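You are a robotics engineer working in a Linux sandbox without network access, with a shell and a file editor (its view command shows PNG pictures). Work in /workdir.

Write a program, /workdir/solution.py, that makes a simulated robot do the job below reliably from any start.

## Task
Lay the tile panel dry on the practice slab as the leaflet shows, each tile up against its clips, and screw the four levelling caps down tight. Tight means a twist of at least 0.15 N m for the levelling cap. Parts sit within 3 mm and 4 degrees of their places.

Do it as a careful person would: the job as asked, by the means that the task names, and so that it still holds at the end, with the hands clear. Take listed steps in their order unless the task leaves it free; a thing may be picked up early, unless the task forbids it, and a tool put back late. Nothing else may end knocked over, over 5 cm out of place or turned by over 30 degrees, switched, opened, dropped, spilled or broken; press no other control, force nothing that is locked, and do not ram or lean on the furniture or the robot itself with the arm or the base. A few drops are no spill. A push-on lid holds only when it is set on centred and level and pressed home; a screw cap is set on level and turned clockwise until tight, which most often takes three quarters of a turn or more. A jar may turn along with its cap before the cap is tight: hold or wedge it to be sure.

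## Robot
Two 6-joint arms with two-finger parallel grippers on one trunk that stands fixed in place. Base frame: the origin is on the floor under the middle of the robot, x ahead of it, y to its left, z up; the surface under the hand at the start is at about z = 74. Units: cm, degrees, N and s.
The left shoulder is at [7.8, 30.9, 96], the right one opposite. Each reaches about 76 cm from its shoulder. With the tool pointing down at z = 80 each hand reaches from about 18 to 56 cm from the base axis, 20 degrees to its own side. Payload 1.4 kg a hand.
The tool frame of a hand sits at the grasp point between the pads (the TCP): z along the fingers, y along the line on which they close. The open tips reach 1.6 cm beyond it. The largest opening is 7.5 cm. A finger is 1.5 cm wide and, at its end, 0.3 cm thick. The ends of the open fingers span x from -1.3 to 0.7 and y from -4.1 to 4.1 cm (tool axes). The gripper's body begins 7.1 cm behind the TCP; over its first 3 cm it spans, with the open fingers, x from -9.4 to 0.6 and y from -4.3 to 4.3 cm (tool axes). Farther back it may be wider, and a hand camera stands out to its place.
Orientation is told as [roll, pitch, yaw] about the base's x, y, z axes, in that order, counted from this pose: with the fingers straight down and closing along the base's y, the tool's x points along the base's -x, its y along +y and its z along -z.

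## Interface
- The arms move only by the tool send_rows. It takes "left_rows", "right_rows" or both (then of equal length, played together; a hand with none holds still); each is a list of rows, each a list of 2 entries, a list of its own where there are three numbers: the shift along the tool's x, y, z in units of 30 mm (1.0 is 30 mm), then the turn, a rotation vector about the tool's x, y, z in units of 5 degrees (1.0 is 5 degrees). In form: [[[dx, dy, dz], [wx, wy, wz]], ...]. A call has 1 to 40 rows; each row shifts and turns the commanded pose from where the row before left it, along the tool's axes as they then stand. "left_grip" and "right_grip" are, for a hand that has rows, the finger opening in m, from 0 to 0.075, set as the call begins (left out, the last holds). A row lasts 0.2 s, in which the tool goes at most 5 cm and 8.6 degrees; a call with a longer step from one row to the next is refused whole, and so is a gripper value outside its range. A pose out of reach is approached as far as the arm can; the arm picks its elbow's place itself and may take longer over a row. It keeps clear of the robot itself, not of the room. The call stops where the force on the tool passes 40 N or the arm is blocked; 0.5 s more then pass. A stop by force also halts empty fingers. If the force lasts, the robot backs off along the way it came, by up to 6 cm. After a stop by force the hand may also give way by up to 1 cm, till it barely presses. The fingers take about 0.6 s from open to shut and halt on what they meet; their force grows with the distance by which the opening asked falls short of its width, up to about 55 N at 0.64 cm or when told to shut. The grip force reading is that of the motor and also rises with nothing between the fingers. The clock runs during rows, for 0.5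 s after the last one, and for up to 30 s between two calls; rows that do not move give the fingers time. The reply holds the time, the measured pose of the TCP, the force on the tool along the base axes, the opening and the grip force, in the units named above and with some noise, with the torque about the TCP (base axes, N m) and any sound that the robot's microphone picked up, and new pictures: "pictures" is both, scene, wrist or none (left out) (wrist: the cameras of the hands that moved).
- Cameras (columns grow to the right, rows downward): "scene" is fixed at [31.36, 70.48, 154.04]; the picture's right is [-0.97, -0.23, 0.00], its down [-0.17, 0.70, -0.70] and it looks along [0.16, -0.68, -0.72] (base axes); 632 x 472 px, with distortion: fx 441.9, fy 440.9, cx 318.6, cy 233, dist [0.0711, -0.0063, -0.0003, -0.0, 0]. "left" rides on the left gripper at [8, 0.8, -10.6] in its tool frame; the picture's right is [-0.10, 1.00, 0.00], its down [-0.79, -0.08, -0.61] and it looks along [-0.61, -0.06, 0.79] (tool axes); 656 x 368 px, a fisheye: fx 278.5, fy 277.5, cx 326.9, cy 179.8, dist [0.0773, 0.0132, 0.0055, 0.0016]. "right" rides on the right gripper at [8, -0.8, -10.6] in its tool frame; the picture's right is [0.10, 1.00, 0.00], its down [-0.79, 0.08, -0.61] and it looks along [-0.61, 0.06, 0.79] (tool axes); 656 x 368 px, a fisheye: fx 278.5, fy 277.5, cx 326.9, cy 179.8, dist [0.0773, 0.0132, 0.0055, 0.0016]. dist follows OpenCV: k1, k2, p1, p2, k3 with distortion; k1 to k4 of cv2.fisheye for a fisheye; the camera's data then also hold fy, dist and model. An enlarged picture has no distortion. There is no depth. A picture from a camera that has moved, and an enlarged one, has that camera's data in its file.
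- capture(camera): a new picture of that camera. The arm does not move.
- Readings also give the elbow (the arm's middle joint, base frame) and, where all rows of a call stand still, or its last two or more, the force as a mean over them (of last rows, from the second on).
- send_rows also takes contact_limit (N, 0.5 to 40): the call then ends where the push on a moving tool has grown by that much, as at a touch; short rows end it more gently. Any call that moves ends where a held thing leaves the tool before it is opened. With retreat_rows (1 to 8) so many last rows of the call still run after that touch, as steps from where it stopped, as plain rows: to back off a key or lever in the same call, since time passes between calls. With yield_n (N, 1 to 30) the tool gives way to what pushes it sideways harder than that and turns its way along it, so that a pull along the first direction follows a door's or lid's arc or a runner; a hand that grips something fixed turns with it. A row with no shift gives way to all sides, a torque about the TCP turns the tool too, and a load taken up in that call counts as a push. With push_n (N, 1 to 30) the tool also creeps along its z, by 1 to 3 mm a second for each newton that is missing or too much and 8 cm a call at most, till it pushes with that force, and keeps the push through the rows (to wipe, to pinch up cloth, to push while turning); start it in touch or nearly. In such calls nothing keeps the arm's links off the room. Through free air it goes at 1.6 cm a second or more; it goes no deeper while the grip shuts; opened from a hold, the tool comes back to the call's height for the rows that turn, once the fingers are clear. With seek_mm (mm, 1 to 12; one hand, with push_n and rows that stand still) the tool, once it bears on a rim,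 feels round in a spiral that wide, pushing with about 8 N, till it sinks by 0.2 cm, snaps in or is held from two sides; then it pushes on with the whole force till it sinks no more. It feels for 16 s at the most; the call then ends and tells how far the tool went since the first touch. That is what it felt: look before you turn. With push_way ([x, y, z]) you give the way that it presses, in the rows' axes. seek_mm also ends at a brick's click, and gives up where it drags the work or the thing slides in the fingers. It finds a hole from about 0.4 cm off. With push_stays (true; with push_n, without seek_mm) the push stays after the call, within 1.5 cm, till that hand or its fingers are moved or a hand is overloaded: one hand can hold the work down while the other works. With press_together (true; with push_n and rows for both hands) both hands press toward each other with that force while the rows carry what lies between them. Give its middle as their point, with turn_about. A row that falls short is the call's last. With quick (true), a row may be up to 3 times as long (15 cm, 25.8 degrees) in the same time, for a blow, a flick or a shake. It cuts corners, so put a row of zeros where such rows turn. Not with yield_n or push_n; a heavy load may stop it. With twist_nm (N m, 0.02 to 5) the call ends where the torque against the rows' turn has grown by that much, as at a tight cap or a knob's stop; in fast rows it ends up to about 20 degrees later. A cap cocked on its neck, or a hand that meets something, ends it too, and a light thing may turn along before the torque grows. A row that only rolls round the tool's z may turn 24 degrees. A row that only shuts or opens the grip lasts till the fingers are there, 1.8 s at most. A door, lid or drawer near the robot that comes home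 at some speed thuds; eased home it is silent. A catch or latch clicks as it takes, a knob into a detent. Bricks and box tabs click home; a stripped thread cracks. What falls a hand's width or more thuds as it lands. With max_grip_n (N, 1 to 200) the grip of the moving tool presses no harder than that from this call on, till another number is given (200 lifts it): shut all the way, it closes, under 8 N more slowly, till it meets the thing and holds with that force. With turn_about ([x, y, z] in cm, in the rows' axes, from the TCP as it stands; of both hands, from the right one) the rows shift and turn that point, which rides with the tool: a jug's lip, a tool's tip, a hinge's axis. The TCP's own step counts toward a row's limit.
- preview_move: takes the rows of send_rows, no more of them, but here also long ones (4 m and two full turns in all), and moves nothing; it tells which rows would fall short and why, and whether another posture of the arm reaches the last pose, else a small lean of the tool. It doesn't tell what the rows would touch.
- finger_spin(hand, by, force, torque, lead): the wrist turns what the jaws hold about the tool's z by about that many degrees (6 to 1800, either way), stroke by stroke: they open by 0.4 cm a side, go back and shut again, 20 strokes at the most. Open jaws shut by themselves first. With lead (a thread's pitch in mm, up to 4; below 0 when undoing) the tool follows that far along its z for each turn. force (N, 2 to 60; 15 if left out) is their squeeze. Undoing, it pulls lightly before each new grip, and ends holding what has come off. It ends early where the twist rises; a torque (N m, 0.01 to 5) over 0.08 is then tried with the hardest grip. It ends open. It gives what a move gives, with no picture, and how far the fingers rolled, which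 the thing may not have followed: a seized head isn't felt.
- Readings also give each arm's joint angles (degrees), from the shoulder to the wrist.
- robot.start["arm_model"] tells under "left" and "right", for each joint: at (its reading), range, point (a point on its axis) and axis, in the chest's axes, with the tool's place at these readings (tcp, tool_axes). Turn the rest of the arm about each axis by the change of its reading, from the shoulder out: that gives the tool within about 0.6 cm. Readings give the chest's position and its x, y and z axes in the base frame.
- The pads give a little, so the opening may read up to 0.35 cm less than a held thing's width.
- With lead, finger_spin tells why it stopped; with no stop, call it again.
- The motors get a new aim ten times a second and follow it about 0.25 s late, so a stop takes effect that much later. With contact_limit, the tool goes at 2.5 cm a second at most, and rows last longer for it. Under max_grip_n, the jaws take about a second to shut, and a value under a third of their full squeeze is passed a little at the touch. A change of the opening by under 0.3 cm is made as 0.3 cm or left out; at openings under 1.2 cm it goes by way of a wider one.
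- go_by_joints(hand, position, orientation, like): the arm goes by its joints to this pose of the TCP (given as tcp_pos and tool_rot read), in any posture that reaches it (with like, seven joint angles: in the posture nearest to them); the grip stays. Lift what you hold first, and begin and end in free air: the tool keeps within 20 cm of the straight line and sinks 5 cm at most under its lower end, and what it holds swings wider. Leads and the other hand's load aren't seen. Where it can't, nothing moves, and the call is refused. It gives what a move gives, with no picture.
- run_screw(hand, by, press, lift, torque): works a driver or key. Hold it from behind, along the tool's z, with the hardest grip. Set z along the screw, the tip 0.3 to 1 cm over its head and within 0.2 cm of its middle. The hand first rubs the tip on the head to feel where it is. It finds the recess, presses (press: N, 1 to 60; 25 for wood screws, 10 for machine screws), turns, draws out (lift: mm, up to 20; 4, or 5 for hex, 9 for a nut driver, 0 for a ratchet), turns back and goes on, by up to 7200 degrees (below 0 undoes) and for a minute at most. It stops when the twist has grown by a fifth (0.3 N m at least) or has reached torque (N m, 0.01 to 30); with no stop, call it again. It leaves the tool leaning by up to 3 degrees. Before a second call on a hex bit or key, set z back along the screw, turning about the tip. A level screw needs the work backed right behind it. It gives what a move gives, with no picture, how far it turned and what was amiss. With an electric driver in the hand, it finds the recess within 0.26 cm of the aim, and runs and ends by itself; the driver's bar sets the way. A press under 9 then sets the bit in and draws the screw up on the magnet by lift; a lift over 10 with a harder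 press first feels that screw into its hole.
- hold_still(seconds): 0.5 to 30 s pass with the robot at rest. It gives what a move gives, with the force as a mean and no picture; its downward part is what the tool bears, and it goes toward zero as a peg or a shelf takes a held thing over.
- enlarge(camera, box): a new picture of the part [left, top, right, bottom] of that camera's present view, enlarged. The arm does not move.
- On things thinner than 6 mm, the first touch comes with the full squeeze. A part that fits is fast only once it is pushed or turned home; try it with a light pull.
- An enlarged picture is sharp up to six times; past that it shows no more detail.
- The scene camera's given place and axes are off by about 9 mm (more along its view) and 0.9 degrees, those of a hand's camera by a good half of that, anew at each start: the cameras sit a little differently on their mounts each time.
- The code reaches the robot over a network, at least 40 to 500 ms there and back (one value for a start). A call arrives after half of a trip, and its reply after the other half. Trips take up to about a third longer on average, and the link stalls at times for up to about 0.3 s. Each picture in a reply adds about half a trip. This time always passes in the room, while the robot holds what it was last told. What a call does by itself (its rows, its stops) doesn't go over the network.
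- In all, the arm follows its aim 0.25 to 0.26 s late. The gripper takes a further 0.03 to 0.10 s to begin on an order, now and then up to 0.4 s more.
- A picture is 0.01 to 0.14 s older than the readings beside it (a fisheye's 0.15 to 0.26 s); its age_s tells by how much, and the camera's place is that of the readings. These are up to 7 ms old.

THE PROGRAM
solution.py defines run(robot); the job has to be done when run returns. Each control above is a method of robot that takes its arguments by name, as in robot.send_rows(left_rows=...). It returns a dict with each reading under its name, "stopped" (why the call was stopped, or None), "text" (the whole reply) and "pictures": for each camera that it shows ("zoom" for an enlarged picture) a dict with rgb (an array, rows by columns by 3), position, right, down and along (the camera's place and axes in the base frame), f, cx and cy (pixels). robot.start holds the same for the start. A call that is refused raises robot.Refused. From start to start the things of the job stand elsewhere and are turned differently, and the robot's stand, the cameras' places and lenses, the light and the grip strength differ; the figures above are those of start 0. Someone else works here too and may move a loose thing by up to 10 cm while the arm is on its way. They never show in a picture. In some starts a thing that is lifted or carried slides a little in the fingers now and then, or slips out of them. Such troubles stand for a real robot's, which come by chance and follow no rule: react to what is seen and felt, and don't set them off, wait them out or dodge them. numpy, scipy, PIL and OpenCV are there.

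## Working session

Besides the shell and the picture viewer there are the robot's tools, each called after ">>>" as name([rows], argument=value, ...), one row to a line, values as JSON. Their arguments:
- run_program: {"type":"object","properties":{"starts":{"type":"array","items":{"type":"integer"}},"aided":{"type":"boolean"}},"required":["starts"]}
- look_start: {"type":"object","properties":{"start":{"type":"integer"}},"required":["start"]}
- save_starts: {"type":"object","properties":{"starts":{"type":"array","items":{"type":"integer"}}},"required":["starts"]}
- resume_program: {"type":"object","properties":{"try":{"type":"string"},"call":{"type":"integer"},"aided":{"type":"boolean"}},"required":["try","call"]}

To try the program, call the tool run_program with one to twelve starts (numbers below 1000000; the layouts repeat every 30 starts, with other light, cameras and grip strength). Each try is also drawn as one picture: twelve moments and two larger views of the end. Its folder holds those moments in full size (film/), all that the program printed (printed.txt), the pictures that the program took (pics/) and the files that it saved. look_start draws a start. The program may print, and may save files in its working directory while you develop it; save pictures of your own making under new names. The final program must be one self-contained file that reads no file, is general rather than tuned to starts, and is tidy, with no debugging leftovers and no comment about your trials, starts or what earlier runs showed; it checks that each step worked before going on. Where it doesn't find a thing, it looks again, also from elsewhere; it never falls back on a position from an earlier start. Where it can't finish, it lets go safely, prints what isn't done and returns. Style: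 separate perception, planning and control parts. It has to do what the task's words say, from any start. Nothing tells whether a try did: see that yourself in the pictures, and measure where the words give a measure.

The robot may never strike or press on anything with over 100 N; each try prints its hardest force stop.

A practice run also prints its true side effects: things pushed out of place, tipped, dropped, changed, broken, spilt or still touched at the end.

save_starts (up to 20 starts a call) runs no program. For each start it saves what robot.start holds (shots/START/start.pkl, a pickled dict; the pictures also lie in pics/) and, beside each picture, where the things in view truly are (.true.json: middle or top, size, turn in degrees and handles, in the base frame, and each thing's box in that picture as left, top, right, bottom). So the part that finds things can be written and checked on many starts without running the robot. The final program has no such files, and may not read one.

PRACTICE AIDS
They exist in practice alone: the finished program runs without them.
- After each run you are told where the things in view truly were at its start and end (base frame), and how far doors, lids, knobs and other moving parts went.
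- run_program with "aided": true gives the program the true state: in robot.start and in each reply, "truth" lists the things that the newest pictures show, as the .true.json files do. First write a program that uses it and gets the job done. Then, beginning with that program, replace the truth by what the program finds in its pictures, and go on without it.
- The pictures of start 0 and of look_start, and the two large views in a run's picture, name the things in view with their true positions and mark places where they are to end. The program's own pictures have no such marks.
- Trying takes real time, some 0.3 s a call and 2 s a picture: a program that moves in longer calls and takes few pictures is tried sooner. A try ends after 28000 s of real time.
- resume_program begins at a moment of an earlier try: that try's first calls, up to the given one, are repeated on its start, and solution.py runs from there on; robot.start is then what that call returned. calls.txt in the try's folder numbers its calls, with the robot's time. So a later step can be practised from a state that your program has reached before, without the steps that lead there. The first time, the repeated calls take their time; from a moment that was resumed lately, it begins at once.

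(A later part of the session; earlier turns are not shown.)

View /workdir/dev/view/a.png

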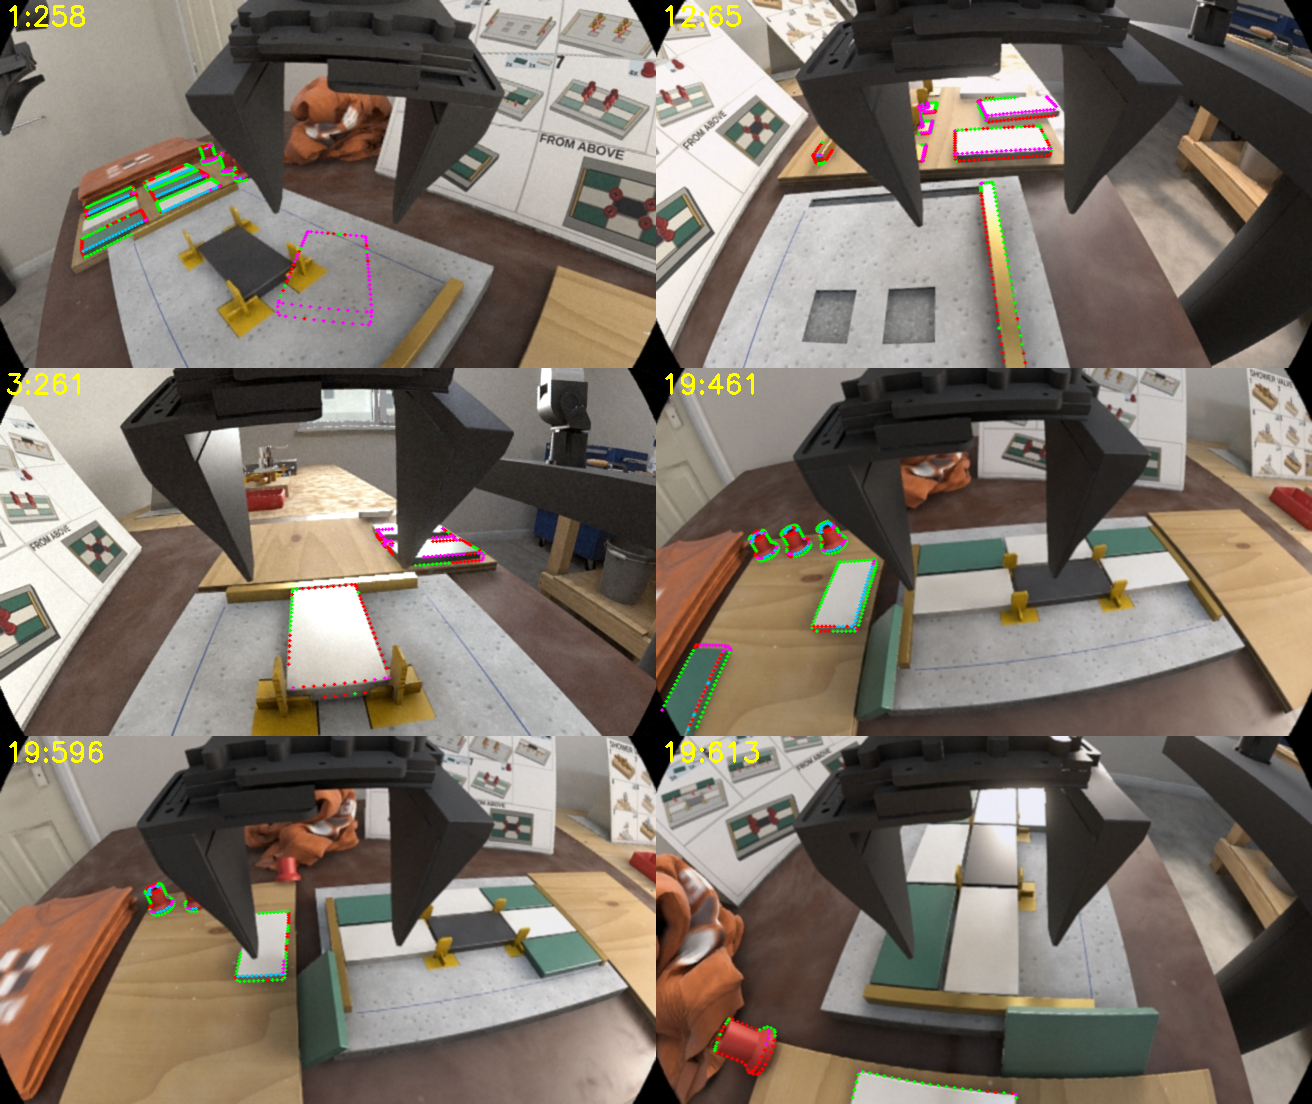

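```bash
cd /workdir/dev; wc -l src/*.py; ls; cat mk.sh; nproc; free -g
```

```text
    13 src/00_head.py
   204 src/10_geometry.py
   143 src/20_things.py
   276 src/30_vision.py
   144 src/40_arm_model.py
   138 src/50_search.py
   248 src/55_scene.py
   124 src/60_room.py
   204 src/62_grips.py
   197 src/64_routes.py
    89 src/66_pushes.py
   266 src/70_arm.py
   126 src/80_skills.py
   261 src/82_hands.py
   201 src/90_job.py
  2634 total
an1.py
an2.py
an3.py
an4.py
an5.py
an6.py
an7.py
ba.py
base0.py
cal.pkl
cal2.pkl
cal3.pkl
ds.py
ds2.py
dump.py
ed.py
eng0.py
exp
fing.pkl
kin0.py
lib.py
lib2.py
lin.pkl
mk.sh
mkcal.py
mock.py
montage.py
p1.py
p2.py
p3.py
p4.py
rec.py
src
src_bak_1227a
t1.py
t10.py
t11.py
t12.py
t13.py
t14.py
t15.py
t16.py
t17.py
t18.py
t19.py
t2.py
t20.py
t21.py
t22.py
t23.py
t3.py
t30.py
t31.py
t32.py
t33.py
t34.py
t35.py
t4.py
t40.py
t41.py
t42.py
t5.py
t6.py
t7.py
t8.py
t9.py
t_cal.py
t_cal2.py
t_kin.py
t_slab.py
tp.py
tr.py
tri.py
truth.py
tx.py
view
vw.py
#!/bin/bash
# mk.sh [experiment.py] : builds solution.py with recorder; "final" builds the clean one
cd /workdir/dev
if [ "$1" = final ]; then cat src/*.py | grep -v '# DEV$' > ../solution.py
else cat src/*.py $1 rec.py > ../solution.py; fi
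python3 -m py_compile ../solution.py && wc -l ../solution.py
2
               total        used        free      shared  buff/cache   available
Mem:               3           0           3           0           0           3
Swap:              0           0           0
```

```bash
cd /workdir/dev; cat src/00_head.py src/10_geometry.py src/20_things.py
```

```text
"""Lays a dry tile panel on the practice slab and screws its levelling caps tight."""

import contextlib
import functools
import itertools
import math
from dataclasses import dataclass, field

import cv2
import numpy as np
from scipy import linalg, ndimage
from scipy.spatial import ConvexHull
from scipy.spatial.transform import Rotation


# =============================================================================
# Geometry: poses are 4 x 4 matrices, lengths are in cm, angles in degrees
# =============================================================================

X_AXIS, Y_AXIS, UP = np.eye(3)
FINGERS_DOWN = np.diag([-1.0, 1.0, -1.0])


def unit(v):
    v = np.asarray(v, float)
    return v / np.maximum(np.linalg.norm(v, axis=-1, keepdims=True), 1e-12)


def norm(v):
    return float(np.linalg.norm(v))


def columns(rows):
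    return tuple(np.array(column) for column in zip(*rows))


def lowest_at(values):
    """The index of the least value of an array."""
    return np.unravel_index(values.argmin(), values.shape)


def turn(vector):
    """Rotation matrix of a rotation vector."""
    return cv2.Rodrigues(np.radians(np.asarray(vector, float)))[0]


def turn_vector(rotation):
    return np.degrees(Rotation.from_matrix(rotation).as_rotvec())


def turn_between(a, b):
    """The shortest rotation vector that takes direction a to direction b."""
    axis = np.cross(a, b)
    return unit(axis) * math.degrees(math.atan2(norm(axis), np.dot(a, b)))


def pose(position=(0, 0, 0), rotation=None):
    result = np.eye(4)
    result[:3, 3] = position
    if rotation is not None:
        result[:3, :3] = rotation
    return result


def flat_pose(position, yaw=0.0):
    return pose(position, turn(UP * yaw))


def inverse(p):
    return pose(-p[:3, :3].T @ p[:3, 3], p[:3, :3].T)


def apply(p, points):
    return np.asarray(points, float) @ p[:3, :3].T + p[:3, 3]


def shifted(poses, shift):
    result = np.array(poses)
    result[..., :3, 3] += shift
    return result


def turned_about(p, vector, centre):
    rotation = turn(vector)
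    return pose(centre + rotation @ (p[:3, 3] - centre), rotation @ p[:3, :3])


def moved(p, twist):
    """The pose shifted by twist[:3] and turned about its origin by twist[3:], in outer axes."""
    return pose(p[:3, 3] + twist[:3], turn(twist[3:]) @ p[:3, :3])


def twist_between(a, b):
    """The twist that moves pose a to pose b."""
    return np.concatenate([b[:3, 3] - a[:3, 3], turn_vector(b[:3, :3] @ a[:3, :3].T)])


def yaw_of(p):
    return math.degrees(math.atan2(p[1, 0], p[0, 0]))


def lean_of(p):
    return math.degrees(math.acos(min(1.0, max(-1.0, p[2, 2]))))


def wrap(angle, period=360.0):
    return (angle + period / 2) % period - period / 2


def tool_rotation(yaw, tilt=0.0, roll=0.0):
    """Fingers down, tilted forward about their closing line, rolled sideways, then yawed."""
    return turn(UP * yaw) @ turn(X_AXIS * roll) @ turn(Y_AXIS * -tilt) @ FINGERS_DOWN


def spread_of(shifts, turns, axes=np.eye(3)):
    """Covariance of a twist, from its standard deviations along the given axes."""
    sigmas = np.concatenate([np.broadcast_to(shifts, 3), np.broadcast_to(turns, 3)])
    root = np.kron(np.eye(2), axes) * sigmas
    return root @ root.T


def spread_at(spread, lever):
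    """A twist's spread, told for a point that lies at a lever's end."""
    carry = np.eye(6)
    carry[:3, 3:] = np.radians(np.cross(np.eye(3), lever).T)
    return carry @ spread @ carry.T


def derivative(function, x, step=1e-3):
    """Jacobian, as twists, of a function that gives a pose."""
    at_x = function(x)
    return np.stack([twist_between(at_x, function(x + step * e)) for e in np.eye(len(x))], 1) / step


class Solid:
    """A convex solid: its corners, its face planes and the edges between its faces."""

    def __init__(self, corners):
        self.corners = np.asarray(corners, float)
        hull = ConvexHull(self.corners)
        self.planes = np.unique(hull.equations.round(6), axis=0)
        self.triangles = list(zip(self.corners[hull.simplices], hull.equations[:, :3]))
        self.edges = []
        for i, neighbours in enumerate(hull.neighbors):
            for k, j in enumerate(neighbours):
                one, other = hull.equations[i, :3], hull.equations[j, :3]
                if i < j and one @ other < 0.9995:
                    a, b = self.corners[np.delete(hull.simplices[i], k)]
                    self.edges.append((a, b, one, other))

    def crossed(self, start, ends, margin=0.0):
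        """Which straight stretches from one start pass through the solid, grown by the margin."""
        at_start = self.planes[:, :3] @ start + self.planes[:, 3] - margin
        change = (ends - start) @ self.planes[:, :3].T
        change[np.abs(change) < 1e-9] = 1e-9
        share = -at_start / change
        enter = np.where(change < 0, share, 0.0).max(axis=-1)
        leave = np.where(change > 0, share, 1.0).min(axis=-1)
        return np.maximum(enter, 0.0) < np.minimum(leave, 1.0)

    def distance(self, points):
        """How far points lie outside the solid, along its face normals."""
        return (points @ self.planes[:, :3].T + self.planes[:, 3]).max(axis=-1)


def oblong(half_x, half_y, z, centre=(0.0, 0.0)):
    return [(centre[0] + i * half_x, centre[1] + j * half_y, z)
            for i, j in ((-1, -1), (1, -1), (1, 1), (-1, 1))]


def block(half_x, half_y, low, high, centre=(0.0, 0.0)):
    return Solid(oblong(half_x, half_y, low, centre) + oblong(half_x, half_y, high, centre))


def ring(radius, z, count=24):
    angles = np.arange(count) * 2 * np.pi / count
    return [(radius * np.cos(a), radius * np.sin(a), z) for a in angles]


class Shape:
    """A thing as convex solids, with points along the edges by which pictures show it.

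    Each point has the direction of its edge and the normals of the two faces that meet there.
    Where lines are given, each by its ends and its outward direction, they stand for the edges.
    Marks are edges within the outline, such as the rim of a hole, each with the number of its solid.
    """

    def __init__(self, solids, spacing, lines=(), marks=(), most_points=100):
        self.solids = solids
        self.corners = np.concatenate([solid.corners for solid in solids])
        self.centre = (self.corners.min(axis=0) + self.corners.max(axis=0)) / 2
        self.radius = np.linalg.norm(self.corners - self.centre, axis=1).max()
        edges = ([(a, b, outward, outward, -1) for a, b, outward in lines]
                 or [edge + (i,) for i, solid in enumerate(solids) for edge in solid.edges])
        rows = []
        for marked, (a, b, one, other, owner) in [(False, edge) for edge in edges] + [(True, mark) for mark in marks]:
            count = min(max(1, round(norm(b - a) / spacing)), most_points)
            for share in (np.arange(count) + 0.5) / count:
                rows.append((a + share * (b - a), unit(b - a), one, other, owner, marked))
        self.points, self.along, self.one, self.other, self.owner, self.marked = columns(rows)

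    def skin(self):
        """Points strewn over the surface, and its normals there."""
        triangles, normals = columns(pair for solid in self.solids for pair in solid.triangles)
        areas = np.linalg.norm(np.cross(triangles[:, 1] - triangles[:, 0], triangles[:, 2] - triangles[:, 0]), axis=1)
        random = np.random.default_rng(0)
        chosen = random.choice(len(areas), 300, p=areas / areas.sum())
        points = np.einsum("ni,nij->nj", random.dirichlet((1, 1, 1), len(chosen)), triangles[chosen])
        outside = self.distance(points + 0.05 * normals[chosen]) > 0
        return points[outside], normals[chosen][outside]

    def distance(self, points):
        return np.min([solid.distance(points) for solid in self.solids], axis=0)

    def hides(self, eye, points, margin):
        return np.any([solid.crossed(eye, points, margin) for solid in self.solids], axis=0)


# =============================================================================
# The things of the job. The work frame lies on the middle of the slab's top, with x across the
# slab away from the robot and y along it. A part's frame lies in the middle of its underside.
# =============================================================================

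SLAB_HALF = (11.54, 17.555)
TABLE_Z, BOARD_Z = -2.2, -1.0
SLAB_Z_IN_BASE = 76.2
ROW_PITCH, TILE_PITCH = 5.36, 10.36
POCKET_HALF, POCKET_DEPTH = (1.553, 1.849), 0.2
GROOVE_HALF, GROOVE_DEPTH, GROOVE_Y = (7.925, 0.534), 0.3, 15.996
POCKETS = [(i * ROW_PITCH / 2, j * TILE_PITCH / 2) for i in (1, -1) for j in (1, -1)]
GROOVES = [(0.0, GROOVE_Y), (0.0, -GROOVE_Y)]
TILE_THICKNESS, STRAP_TOP, CAP_HEIGHT = 1.0, 3.12, 3.4
THREAD_LENGTH, THREAD_PITCH = 1.25, 0.3


def over_slab(points, margin=0.0):
    return (np.abs(points[..., :2]) < np.add(SLAB_HALF, margin)).all(axis=-1)


def rim(centre, half, around_hollow):
    """The four lines round an oblong on the slab's top, each with the direction off that top."""
    corners = np.array(oblong(*half, 0.0, centre))
    sides = zip(corners, np.roll(corners, -1, axis=0))
    return [(a, b, unit(np.cross(UP, b - a)) * (1 if around_hollow else -1)) for a, b in sides]


def slab_shape():
    lines = rim((0.0, 0.0), SLAB_HALF, False)
    lines += [line for centre in POCKETS for line in rim(centre, POCKET_HALF, True)]
    lines += [line for centre in GROOVES for line in rim(centre, GROOVE_HALF, True)]
    return Shape([block(*SLAB_HALF, TABLE_Z, 0.0)], 0.5, lines)


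def clip_shape():
    strap = Solid(oblong(0.145, 0.73, 0.19) + oblong(0.145, 0.73, 2.86) + oblong(0.04, 0.52, STRAP_TOP))
    rib = Solid(oblong(1.31, 0.14, 0.19) + oblong(1.31, 0.14, 0.62) + oblong(1.31, 0.02, 0.8))
    return Shape([block(1.5, 1.8, 0.0, 0.17), strap, rib], 0.3)


def loop(corners, facing, outward, solid):
    """Marks round a face; the faces next to it look outward, or inward round a hole."""
    corners = np.array(corners)
    return [(a, b, facing, unit(unit(np.cross(b - a, UP)) * outward + facing * (outward < 0)), solid)
            for a, b in zip(corners, np.roll(corners, -1, axis=0))]


def cap_shape():
    flange = Solid(ring(1.88, 0.0) + ring(1.88, 0.49) + ring(1.31, 1.08))
    body = Solid(ring(1.32, 1.08) + ring(1.32, CAP_HEIGHT))
    marks = (loop(ring(0.77, CAP_HEIGHT, 12), UP, -1, 1) + loop(ring(0.8, 0.35, 12), -UP, -1, 0)
             + loop(ring(1.88, 0.49), UP, 1, 0))
    return Shape([flange, body], 0.4, marks=marks)


def tile_shape():
    solid = Solid(oblong(2.37, 4.87, 0.0) + oblong(2.5, 5.0, 0.13) + oblong(2.5, 5.0, 0.92) + oblong(2.42, 4.92, 1.0))
    return Shape([solid], 0.5, marks=loop(oblong(2.47, 4.97, 0.97), UP, 1, 0))


def trim_shape():
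    solid = Solid(oblong(7.765, 0.415, 0.0) + oblong(7.85, 0.5, 0.085) + oblong(7.85, 0.5, 1.25) + oblong(7.85, 0.45, 1.3))
    return Shape([solid], 0.17, most_points=32)


@dataclass(eq=False)
class Kind:
    """A kind of thing. Its colours are blobs in the space of log(r/g), log(b/g) and the log of
    the brightness, all against the slab's grey: each is a middle and three widths.
    growth tells by how many pixels its outline usually looks too wide."""
    name: str
    sort: str
    shape: Shape
    colours: list
    growth: float = 0.0


TILE_SHAPE = tile_shape()
SLAB = Kind("slab", "slab", slab_shape(), [((0, 0, -0.1), (0.12, 0.12, 0.45))])
WHITE = Kind("white tile", "tile", TILE_SHAPE, [((0.0, 0.015, 0.13), (0.04, 0.07, 0.15)),
                                                ((0.07, -0.1, -0.35), (0.035, 0.05, 0.2))])
GREEN = Kind("green tile", "tile", TILE_SHAPE, [((-0.33, -0.12, -0.7), (0.08, 0.06, 0.35)),
                                                ((-0.16, -0.05, -0.25), (0.04, 0.04, 0.15))], -0.8)
BLACK = Kind("black tile", "tile", TILE_SHAPE, [((0.01, 0.01, -0.85), (0.035, 0.05, 0.25))], -0.35)
TRIM = Kind("edge trim", "trim", trim_shape(),
            [((0.2, -0.6, -0.35), (0.04, 0.07, 0.3)), ((0.38, -0.9, -0.8), (0.06, 0.15, 0.3))])
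CLIP = Kind("levelling clip", "clip", clip_shape(), [((0.24, -1.55, -0.55), (0.06, 0.3, 0.4)),
                                                    ((0.1, -0.95, -0.15), (0.05, 0.15, 0.25))])
CAP = Kind("levelling cap", "cap", cap_shape(), [((1.1, -0.17, -0.95), (0.17, 0.13, 0.4)),
                                                ((1.0, -0.1, -1.9), (0.17, 0.13, 0.3))])
STOCK = {CLIP: 4, CAP: 4, GREEN: 4, WHITE: 4, BLACK: 1, TRIM: 2}


@dataclass(eq=False)
class Part:
    kind: Kind
    pose: np.ndarray
    spread: np.ndarray = None
    credit: float = 0.0
    placed: bool = False
    failed_grips: list = field(default_factory=list)

    @property
    def centre(self):
        return apply(self.pose, self.kind.shape.centre)

    def distance(self, points):
        return self.kind.shape.distance(apply(inverse(self.pose), points))


# A finger in the tool frame, with y counted outward from its pad. Its sections, from the tip on,
# are z, least x, greatest x and thickness; its outline is the one that the hand's camera sees.
FINGER_TIP = 1.46
FINGER_SECTIONS = [(FINGER_TIP, -0.6, 0.6, 0.28), (-1.4, -3.1, 0.6, 0.76), (-4.0, -6.0, 0.6, 1.9),
                   (-4.7, -9.4, 0.6, 2.2), (-6.6, -9.4, 0.6, 2.5)]
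FINGER_OUTLINE = [(-3.98, 0.148, -2.53), (-1.86, 0.004, -0.15), (-0.557, 0.0, 1.297), (-0.228, 0.003, 1.336),
                  (0.488, 0.006, 1.342), (0.598, 0.234, 1.339), (0.567, 0.311, 1.155), (0.581, 0.759, -1.403),
                  (0.603, 1.46, -3.12)]
WIDEST_OPENING = 7.5


@functools.lru_cache(maxsize=64)
def hand_shape(opening):
    """The gripper with its fingers that far open, in the tool frame."""
    def corners(side, z, least, greatest, thickness):
        return [(x, side * (opening / 2 + y), z) for x in (least, greatest) for y in (0, thickness)]

    fingers = [Solid(corners(side, *a) + corners(side, *b))
               for side in (1, -1) for a, b in zip(FINGER_SECTIONS, FINGER_SECTIONS[1:])]
    return Shape(fingers + [block(5.1, 4.3, -10.1, -6.1, (-4.4, 0.0))], 0.4)


def open_fingers(opening):
    lines = []
    for side in (1, -1):
        points = (np.array(FINGER_OUTLINE) + Y_AXIS * opening / 2) * (1, side, 1)
        outward = [-side * Y_AXIS] * 4 + [UP] + [side * Y_AXIS] * 3
        lines += zip(points, points[1:], outward)
    shape = Shape([block(2.0, opening / 2, -3.0, 1.4)], 0.15, lines)
    return Kind("fingers", "hand", shape, [((0, 0, -1.5), (0.2, 0.2, 0.5))])
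```

```bash
cd /workdir/dev; cat src/30_vision.py
```

```text
# =============================================================================
# Perception: pictures, and fitting the edges of a known shape to them
# =============================================================================

def colour_space(colours):
    red, green, blue = np.moveaxis(np.maximum(colours, 0) + 0.04, -1, 0)
    return np.stack([np.log(red / green), np.log(blue / green), np.log((red + green + blue) / 3)], -1)


def likeness(kind, colours):
    """From 0 to 1, how well the colours suit a kind of thing."""
    features = colour_space(colours)
    apart = np.min([(((features - np.float32(middle)) / np.float32(widths)) ** 2).sum(axis=-1)
                    for middle, widths in kind.colours], axis=0)
    return 1 / (1 + (apart / 6) ** 2)


class View:
    """One picture with its lens; its colours are given against the slab's grey."""

    def __init__(self, picture, grey):
        self.image = cv2.GaussianBlur(np.float32(picture["rgb"] / grey), (0, 0), 0.6)
        self.size = np.array(self.image.shape[1::-1])
        self.focal = np.array([picture["f"], picture.get("fy", picture["f"])])
        self.centre = np.array([picture["cx"], picture["cy"]])
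        self.bend = np.asarray(picture["dist"], float) if picture.get("model") == "fisheye" else None

    def project(self, points):
        """Pixels of points given in the camera's frame."""
        if self.bend is None:
            return points[..., :2] / np.maximum(points[..., 2:], 1e-3) * self.focal + self.centre
        aside = np.hypot(points[..., 0], points[..., 1])
        angle = np.arctan2(aside, points[..., 2])
        bent = angle * np.polyval([*self.bend[::-1], 1.0], angle * angle)
        return points[..., :2] * (bent / np.maximum(aside, 1e-9))[..., None] * self.focal + self.centre

    def rays(self, pixels):
        """Directions, in the camera's frame, in which the pixels look."""
        flat = (np.asarray(pixels, float) - self.centre) / self.focal
        if self.bend is None:
            return unit(np.concatenate([flat, np.ones_like(flat[..., :1])], -1))
        bent = angle = np.linalg.norm(flat, axis=-1, keepdims=True)
        for _ in range(8):
            angle = (angle + bent / np.polyval([*self.bend[::-1], 1.0], angle * angle)) / 2
        return np.concatenate([unit(flat) * np.sin(angle), np.cos(angle)], -1)

    def shows(self, points, border=4):
        pixels = self.project(points)
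        inside = ((pixels > border) & (pixels < self.size - 1 - border)).all(axis=-1)
        return inside & (unit(points)[..., 2] > 0.42)

    def colours(self, pixels):
        """Colours at a grid of pixels."""
        return cv2.remap(self.image, np.float32(pixels), None, cv2.INTER_LINEAR,
                         borderMode=cv2.BORDER_REPLICATE)


@dataclass
class Look:
    """The pictures taken from one place: a wide one first, then enlarged ones."""
    views: list
    eye: np.ndarray
    tool: np.ndarray
    opening: float
    anchored: bool = False

    def in_camera(self, points):
        return apply(inverse(self.eye), points)

    def behind_hand(self, points, margin):
        to_tool = inverse(self.tool)
        hand = hand_shape(round(self.opening, 1))
        return hand.hides(apply(to_tool, self.eye[:3, 3]), apply(to_tool, points), margin)

    def hidden(self, points, others):
        """Which points lie behind the hand or the other parts, or too close to them to tell."""
        result = self.behind_hand(points, 0.12)
        eye = self.eye[:3, 3]
        sight = unit(points - eye)
        for part in others:
            shape, to_part = part.kind.shape, inverse(part.pose)
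            centre = apply(part.pose, shape.centre) - eye
            near = centre @ centre - (sight @ centre) ** 2 < (shape.radius + 0.3) ** 2
            if near.any():
                result[near] |= shape.hides(apply(to_part, eye), apply(to_part, points[near]), 0.1)
        return result

    def sees(self, points):
        return self.views[0].shows(self.in_camera(points)) & ~self.behind_hand(points, 0.2)


def visible_edges(shape, placed, look, others):
    """The edge points of a shape that the camera should see, and which of them are its outline.

    Also gives the share of the outline that nothing else hides."""
    eye = apply(inverse(placed), look.eye[:3, 3])
    sight = unit(eye - shape.points)
    one, other = (sight * shape.one).sum(axis=1), (sight * shape.other).sum(axis=1)
    outline = ((one > 0) != (other > 0)) & ~shape.marked | (shape.owner < 0)
    crease = (np.minimum(one, other) > 0.15) & (((shape.one * shape.other).sum(axis=1) < 0.6) | shape.marked)
    index = np.flatnonzero(outline | crease)
    for i, solid in enumerate(shape.solids if len(shape.solids) > 1 else ()):
        foreign = shape.owner[index] != i
        index = index[~(foreign & solid.crossed(eye, shape.points[index], 0.01))]
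        beyond = shape.points[index] - 2 * shape.radius * sight[index]
        outline[index] &= ~((shape.owner[index] != i) & solid.crossed(eye, beyond))
    whole = max(1, outline[index].sum())
    if others is not None:
        index = index[~look.hidden(apply(placed, shape.points[index]), others)]
    return index, outline[index], whole


class Trace:
    """The edge points of a placed shape in one view, and what the picture holds across them.

    slope tells how many pixels each point moves outward for a twist of the shape; strength tells,
    for each point and each of the offsets, how much it looks like the shape's edge there.
    Points that a sharper view shows are left out. Where a part is sunk in the slab, its outline is the slab's rim.
    """

    def __init__(self, kind, placed, look, view, visible, reach, sharper=()):
        shape, (index, outline, _) = kind.shape, visible
        points = apply(placed, shape.points[index])
        shown = view.shows(look.in_camera(points))
        for other in sharper:
            shown &= ~other.shows(look.in_camera(points))
        self.index, self.outline, points = index[shown], outline[shown], points[shown]
        self.count = len(self.index)
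        if self.count == 0:
            return
        sunk = (points[:, 2] < 0) & over_slab(points) & (kind in (TRIM, CLIP))
        points[sunk, 2] = 0.0
        seen = look.in_camera(points)
        self.pixels = view.project(seen)
        flow = np.stack([view.project(seen + 1e-3 * axis) - self.pixels for axis in look.eye[:3, :3]], -1) / 1e-3
        along = unit(np.einsum("nij,nj->ni", flow, shape.along[self.index] @ placed[:3, :3].T))
        across = np.stack([-along[:, 1], along[:, 0]], 1)
        gain = np.einsum("ni,nij->nj", across, flow)
        outward = (shape.one + shape.other)[self.index] @ placed[:3, :3].T
        sign = np.where((gain * outward).sum(axis=1) < 0, -1.0, 1.0)[:, None]
        self.across, self.gain = across * sign, gain * sign
        free = self.gain - np.outer(self.gain[:, 2] * sunk, UP)
        self.slope = np.concatenate([free, np.radians(np.cross(points - placed[:3, 3], free))], 1)
        self.step = 0.5 if reach <= 4 else 1.0
        self._read(kind, view, along, reach)

    def _read(self, kind, view, along, reach):
        near, far = round(1 / self.step), round(2 / self.step)
        count = math.ceil(reach / self.step) + far
        offsets = np.arange(-count, count + 1) * self.step
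        line = self.pixels[:, None] + self.across[:, None] * offsets[:, None]
        profile = sum(view.colours(line + k * along[:, None]) for k in (-1, 0, 1)) / 3
        self.offsets = offsets[far:-far]
        inner, outer = profile[:, far - near:-far - near], profile[:, far + near:near - far]
        self.contrast = np.linalg.norm(inner - outer, axis=-1)
        relative = self.contrast / (np.linalg.norm(inner + outer, axis=-1) / 2 + 0.25)
        alike = likeness(kind, profile)
        inside, outside = alike[:, :-2 * far], alike[:, 2 * far:]
        if kind.sort == "slab":
            plausible = inside * ((inner - outer).sum(axis=-1) > 0)
        else:
            plausible = np.where(self.outline[:, None], (0.15 + 0.85 * inside) * (1 - 0.7 * outside),
                                 0.5 * np.minimum(inside, outside))
        self.strength = plausible * relative ** 2 / (relative ** 2 + 0.07 ** 2)

    def matches(self, expected, tolerance):
        """For each point the offset and the strength of the best edge near where it is expected."""
        before, at, after = self.contrast[:, :-2], self.contrast[:, 1:-1], self.contrast[:, 2:]
        strength = self.strength[:, 1:-1] * (at >= before) * (at > after)
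        nearness = np.exp(-0.5 * ((self.offsets[1:-1] - expected[:, None]) / tolerance) ** 2)
        best = np.arange(self.count), np.argmax(strength * nearness * np.sqrt(at), axis=1)
        bend = np.minimum(before[best] - 2 * at[best] + after[best], -1e-6)
        between = np.clip(0.5 * (before[best] - after[best]) / bend, -0.5, 0.5)
        return self.offsets[1:-1][best[1]] + between * self.step, strength[best]


@dataclass
class Fit:
    """agreement: the share of the visible outline that the picture bears out;
    seen: the share of the whole outline that is visible."""
    pose: np.ndarray
    spread: np.ndarray
    agreement: float
    seen: float

    def holds(self, agreement=0.6, seen=0.25):
        return self.agreement >= agreement and self.seen >= seen


def search_twist(trace, spread, offset, information, doubt):
    """The twist that brings most edge points onto edges.

    Twists are drawn from the spread; the best of them are pulled in on ever sharper edges."""
    rows = np.arange(0, trace.count, 1 + trace.count // 160)
    slope = trace.slope[rows]
    twists = np.random.default_rng(0).standard_normal((1200, 6)) @ np.linalg.cholesky(spread).T
    twists[0] = 0

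    def read(table):
        cells = np.rint((twists @ slope.T - trace.offsets[0]) / trace.step).astype(int) + 1
        return np.pad(table, ((0, 0), (1, 1)))[np.arange(len(rows)), cells.clip(0, table.shape[1] + 1)]

    def ranked(support):
        penalty = 0.003 * (((twists + offset) @ information) * (twists + offset)).sum(axis=1)
        return twists[np.argsort(penalty - read(support).mean(axis=1))]

    for blur, kept in zip(np.geomspace(max(doubt / 3, 1.2), 0.8, 4), (40, 24, 12, 6)):
        apart = trace.offsets[:, None] - trace.offsets
        bell = np.exp(-0.5 * (apart / blur) ** 2) * trace.step
        mass = trace.strength[rows] @ bell
        pull = trace.strength[rows] @ (bell * apart) / (mass + 1e-3)
        support = np.tanh(mass / 2)
        twists = ranked(support)[:kept]
        for _ in range(3):
            weighted = slope.T * read(support)[:, None] / (4 * blur ** 2)
            push = np.einsum("kin,kn->ki", weighted, read(pull)) * 1.4 - (twists + offset) @ information
            twists = twists + np.linalg.solve(weighted @ slope + information, push[..., None])[..., 0]
    return ranked(support)[0]


def refine_twist(kind, traces, offset, information, tolerance):
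    """The twist that fits the nearest edges best, with its spread and the share of edges that bear it out.

    Blur and rounded edges make an outline look a little wider or narrower; that is fitted too."""
    outline = np.concatenate([trace.outline for trace in traces])
    pixels_per_cm = np.concatenate([np.linalg.norm(trace.gain, axis=1) for trace in traces])
    slope = np.c_[np.concatenate([trace.slope for trace in traces]), outline * np.hypot(0.3, 0.012 * pixels_per_cm)]
    noise = np.hypot(0.35, 0.015 * pixels_per_cm)
    found = [trace.matches(np.zeros(trace.count), tolerance * 1.5) for trace in traces]
    offsets, strength = (np.concatenate(column) for column in zip(*found))
    prior, usual = linalg.block_diag(information, 1.0), np.r_[-offset, kind.growth / 0.33]
    twist = np.r_[np.zeros(6), usual[6]]
    for _ in range(5):
        misfit = (offsets - slope @ twist) / (noise * tolerance)
        weights = strength / (1 + misfit ** 2) ** 2 / noise ** 2 / 3
        total = prior + slope.T @ (slope * weights[:, None])
        twist = np.linalg.solve(total, slope.T @ (weights * offsets) + prior @ usual)
    support = (np.abs(offsets - slope @ twist) < 2.2 * noise) & (strength > 0.12)
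    weights = np.where(outline, 1.0, min(0.3, 0.2 * outline.sum() / max(1, (~outline).sum())))
    return twist[:6], np.linalg.inv(total)[:6, :6], float(support @ weights / max(weights.sum(), 1))


def fit_shape(kind, guess, spread, look, others=(), scope=1.0):
    """Fits a kind's shape to the pictures, from a guess at its pose with that spread.

    others are the parts that may hide it; with None, not even the hand can.
    scope is the share of the spread that is searched for the best edges."""
    information, placed = np.linalg.inv(spread), guess

    def traces(views, reach):
        visible = visible_edges(kind.shape, placed, look, others)
        found = [Trace(kind, placed, look, view, visible, reach, views[i + 1:]) for i, view in enumerate(views)]
        return [trace for trace in found if trace.count], visible[2]

    def searched(view, doubted):
        for trace in traces([view], 1)[0]:
            doubt = np.sqrt(np.einsum("ni,ij,nj->n", trace.slope, doubted, trace.slope).mean())
            if doubt > 0.8 and trace.count >= 8:
                trace = traces([view], min(3 * doubt + 2, 40))[0][0]
                return moved(placed, search_twist(trace, doubted, twist_between(guess, placed), information, doubt))
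        return placed

    for scale in (scope, 0.35 * scope):
        placed = searched(look.views[0], spread * scale ** 2)
    for views in [look.views[:1]] + [look.views] * (len(look.views) > 1):
        for tolerance in (3.0, 1.8, 1.5):
            found, whole = traces(views, min(4, 2 * tolerance))
            if sum(trace.count for trace in found) < 8:
                return Fit(guess, spread, 0.0, 0.0)
            twist, narrowed, agreement = refine_twist(kind, found, twist_between(guess, placed), information, tolerance)
            placed = moved(placed, twist)
        if len(views) < len(look.views):
            placed = searched(look.views[-1], np.linalg.inv(information + np.linalg.inv(narrowed) / 6))
    return Fit(placed, narrowed, agreement, sum(trace.outline.sum() for trace in found) / whole)
```

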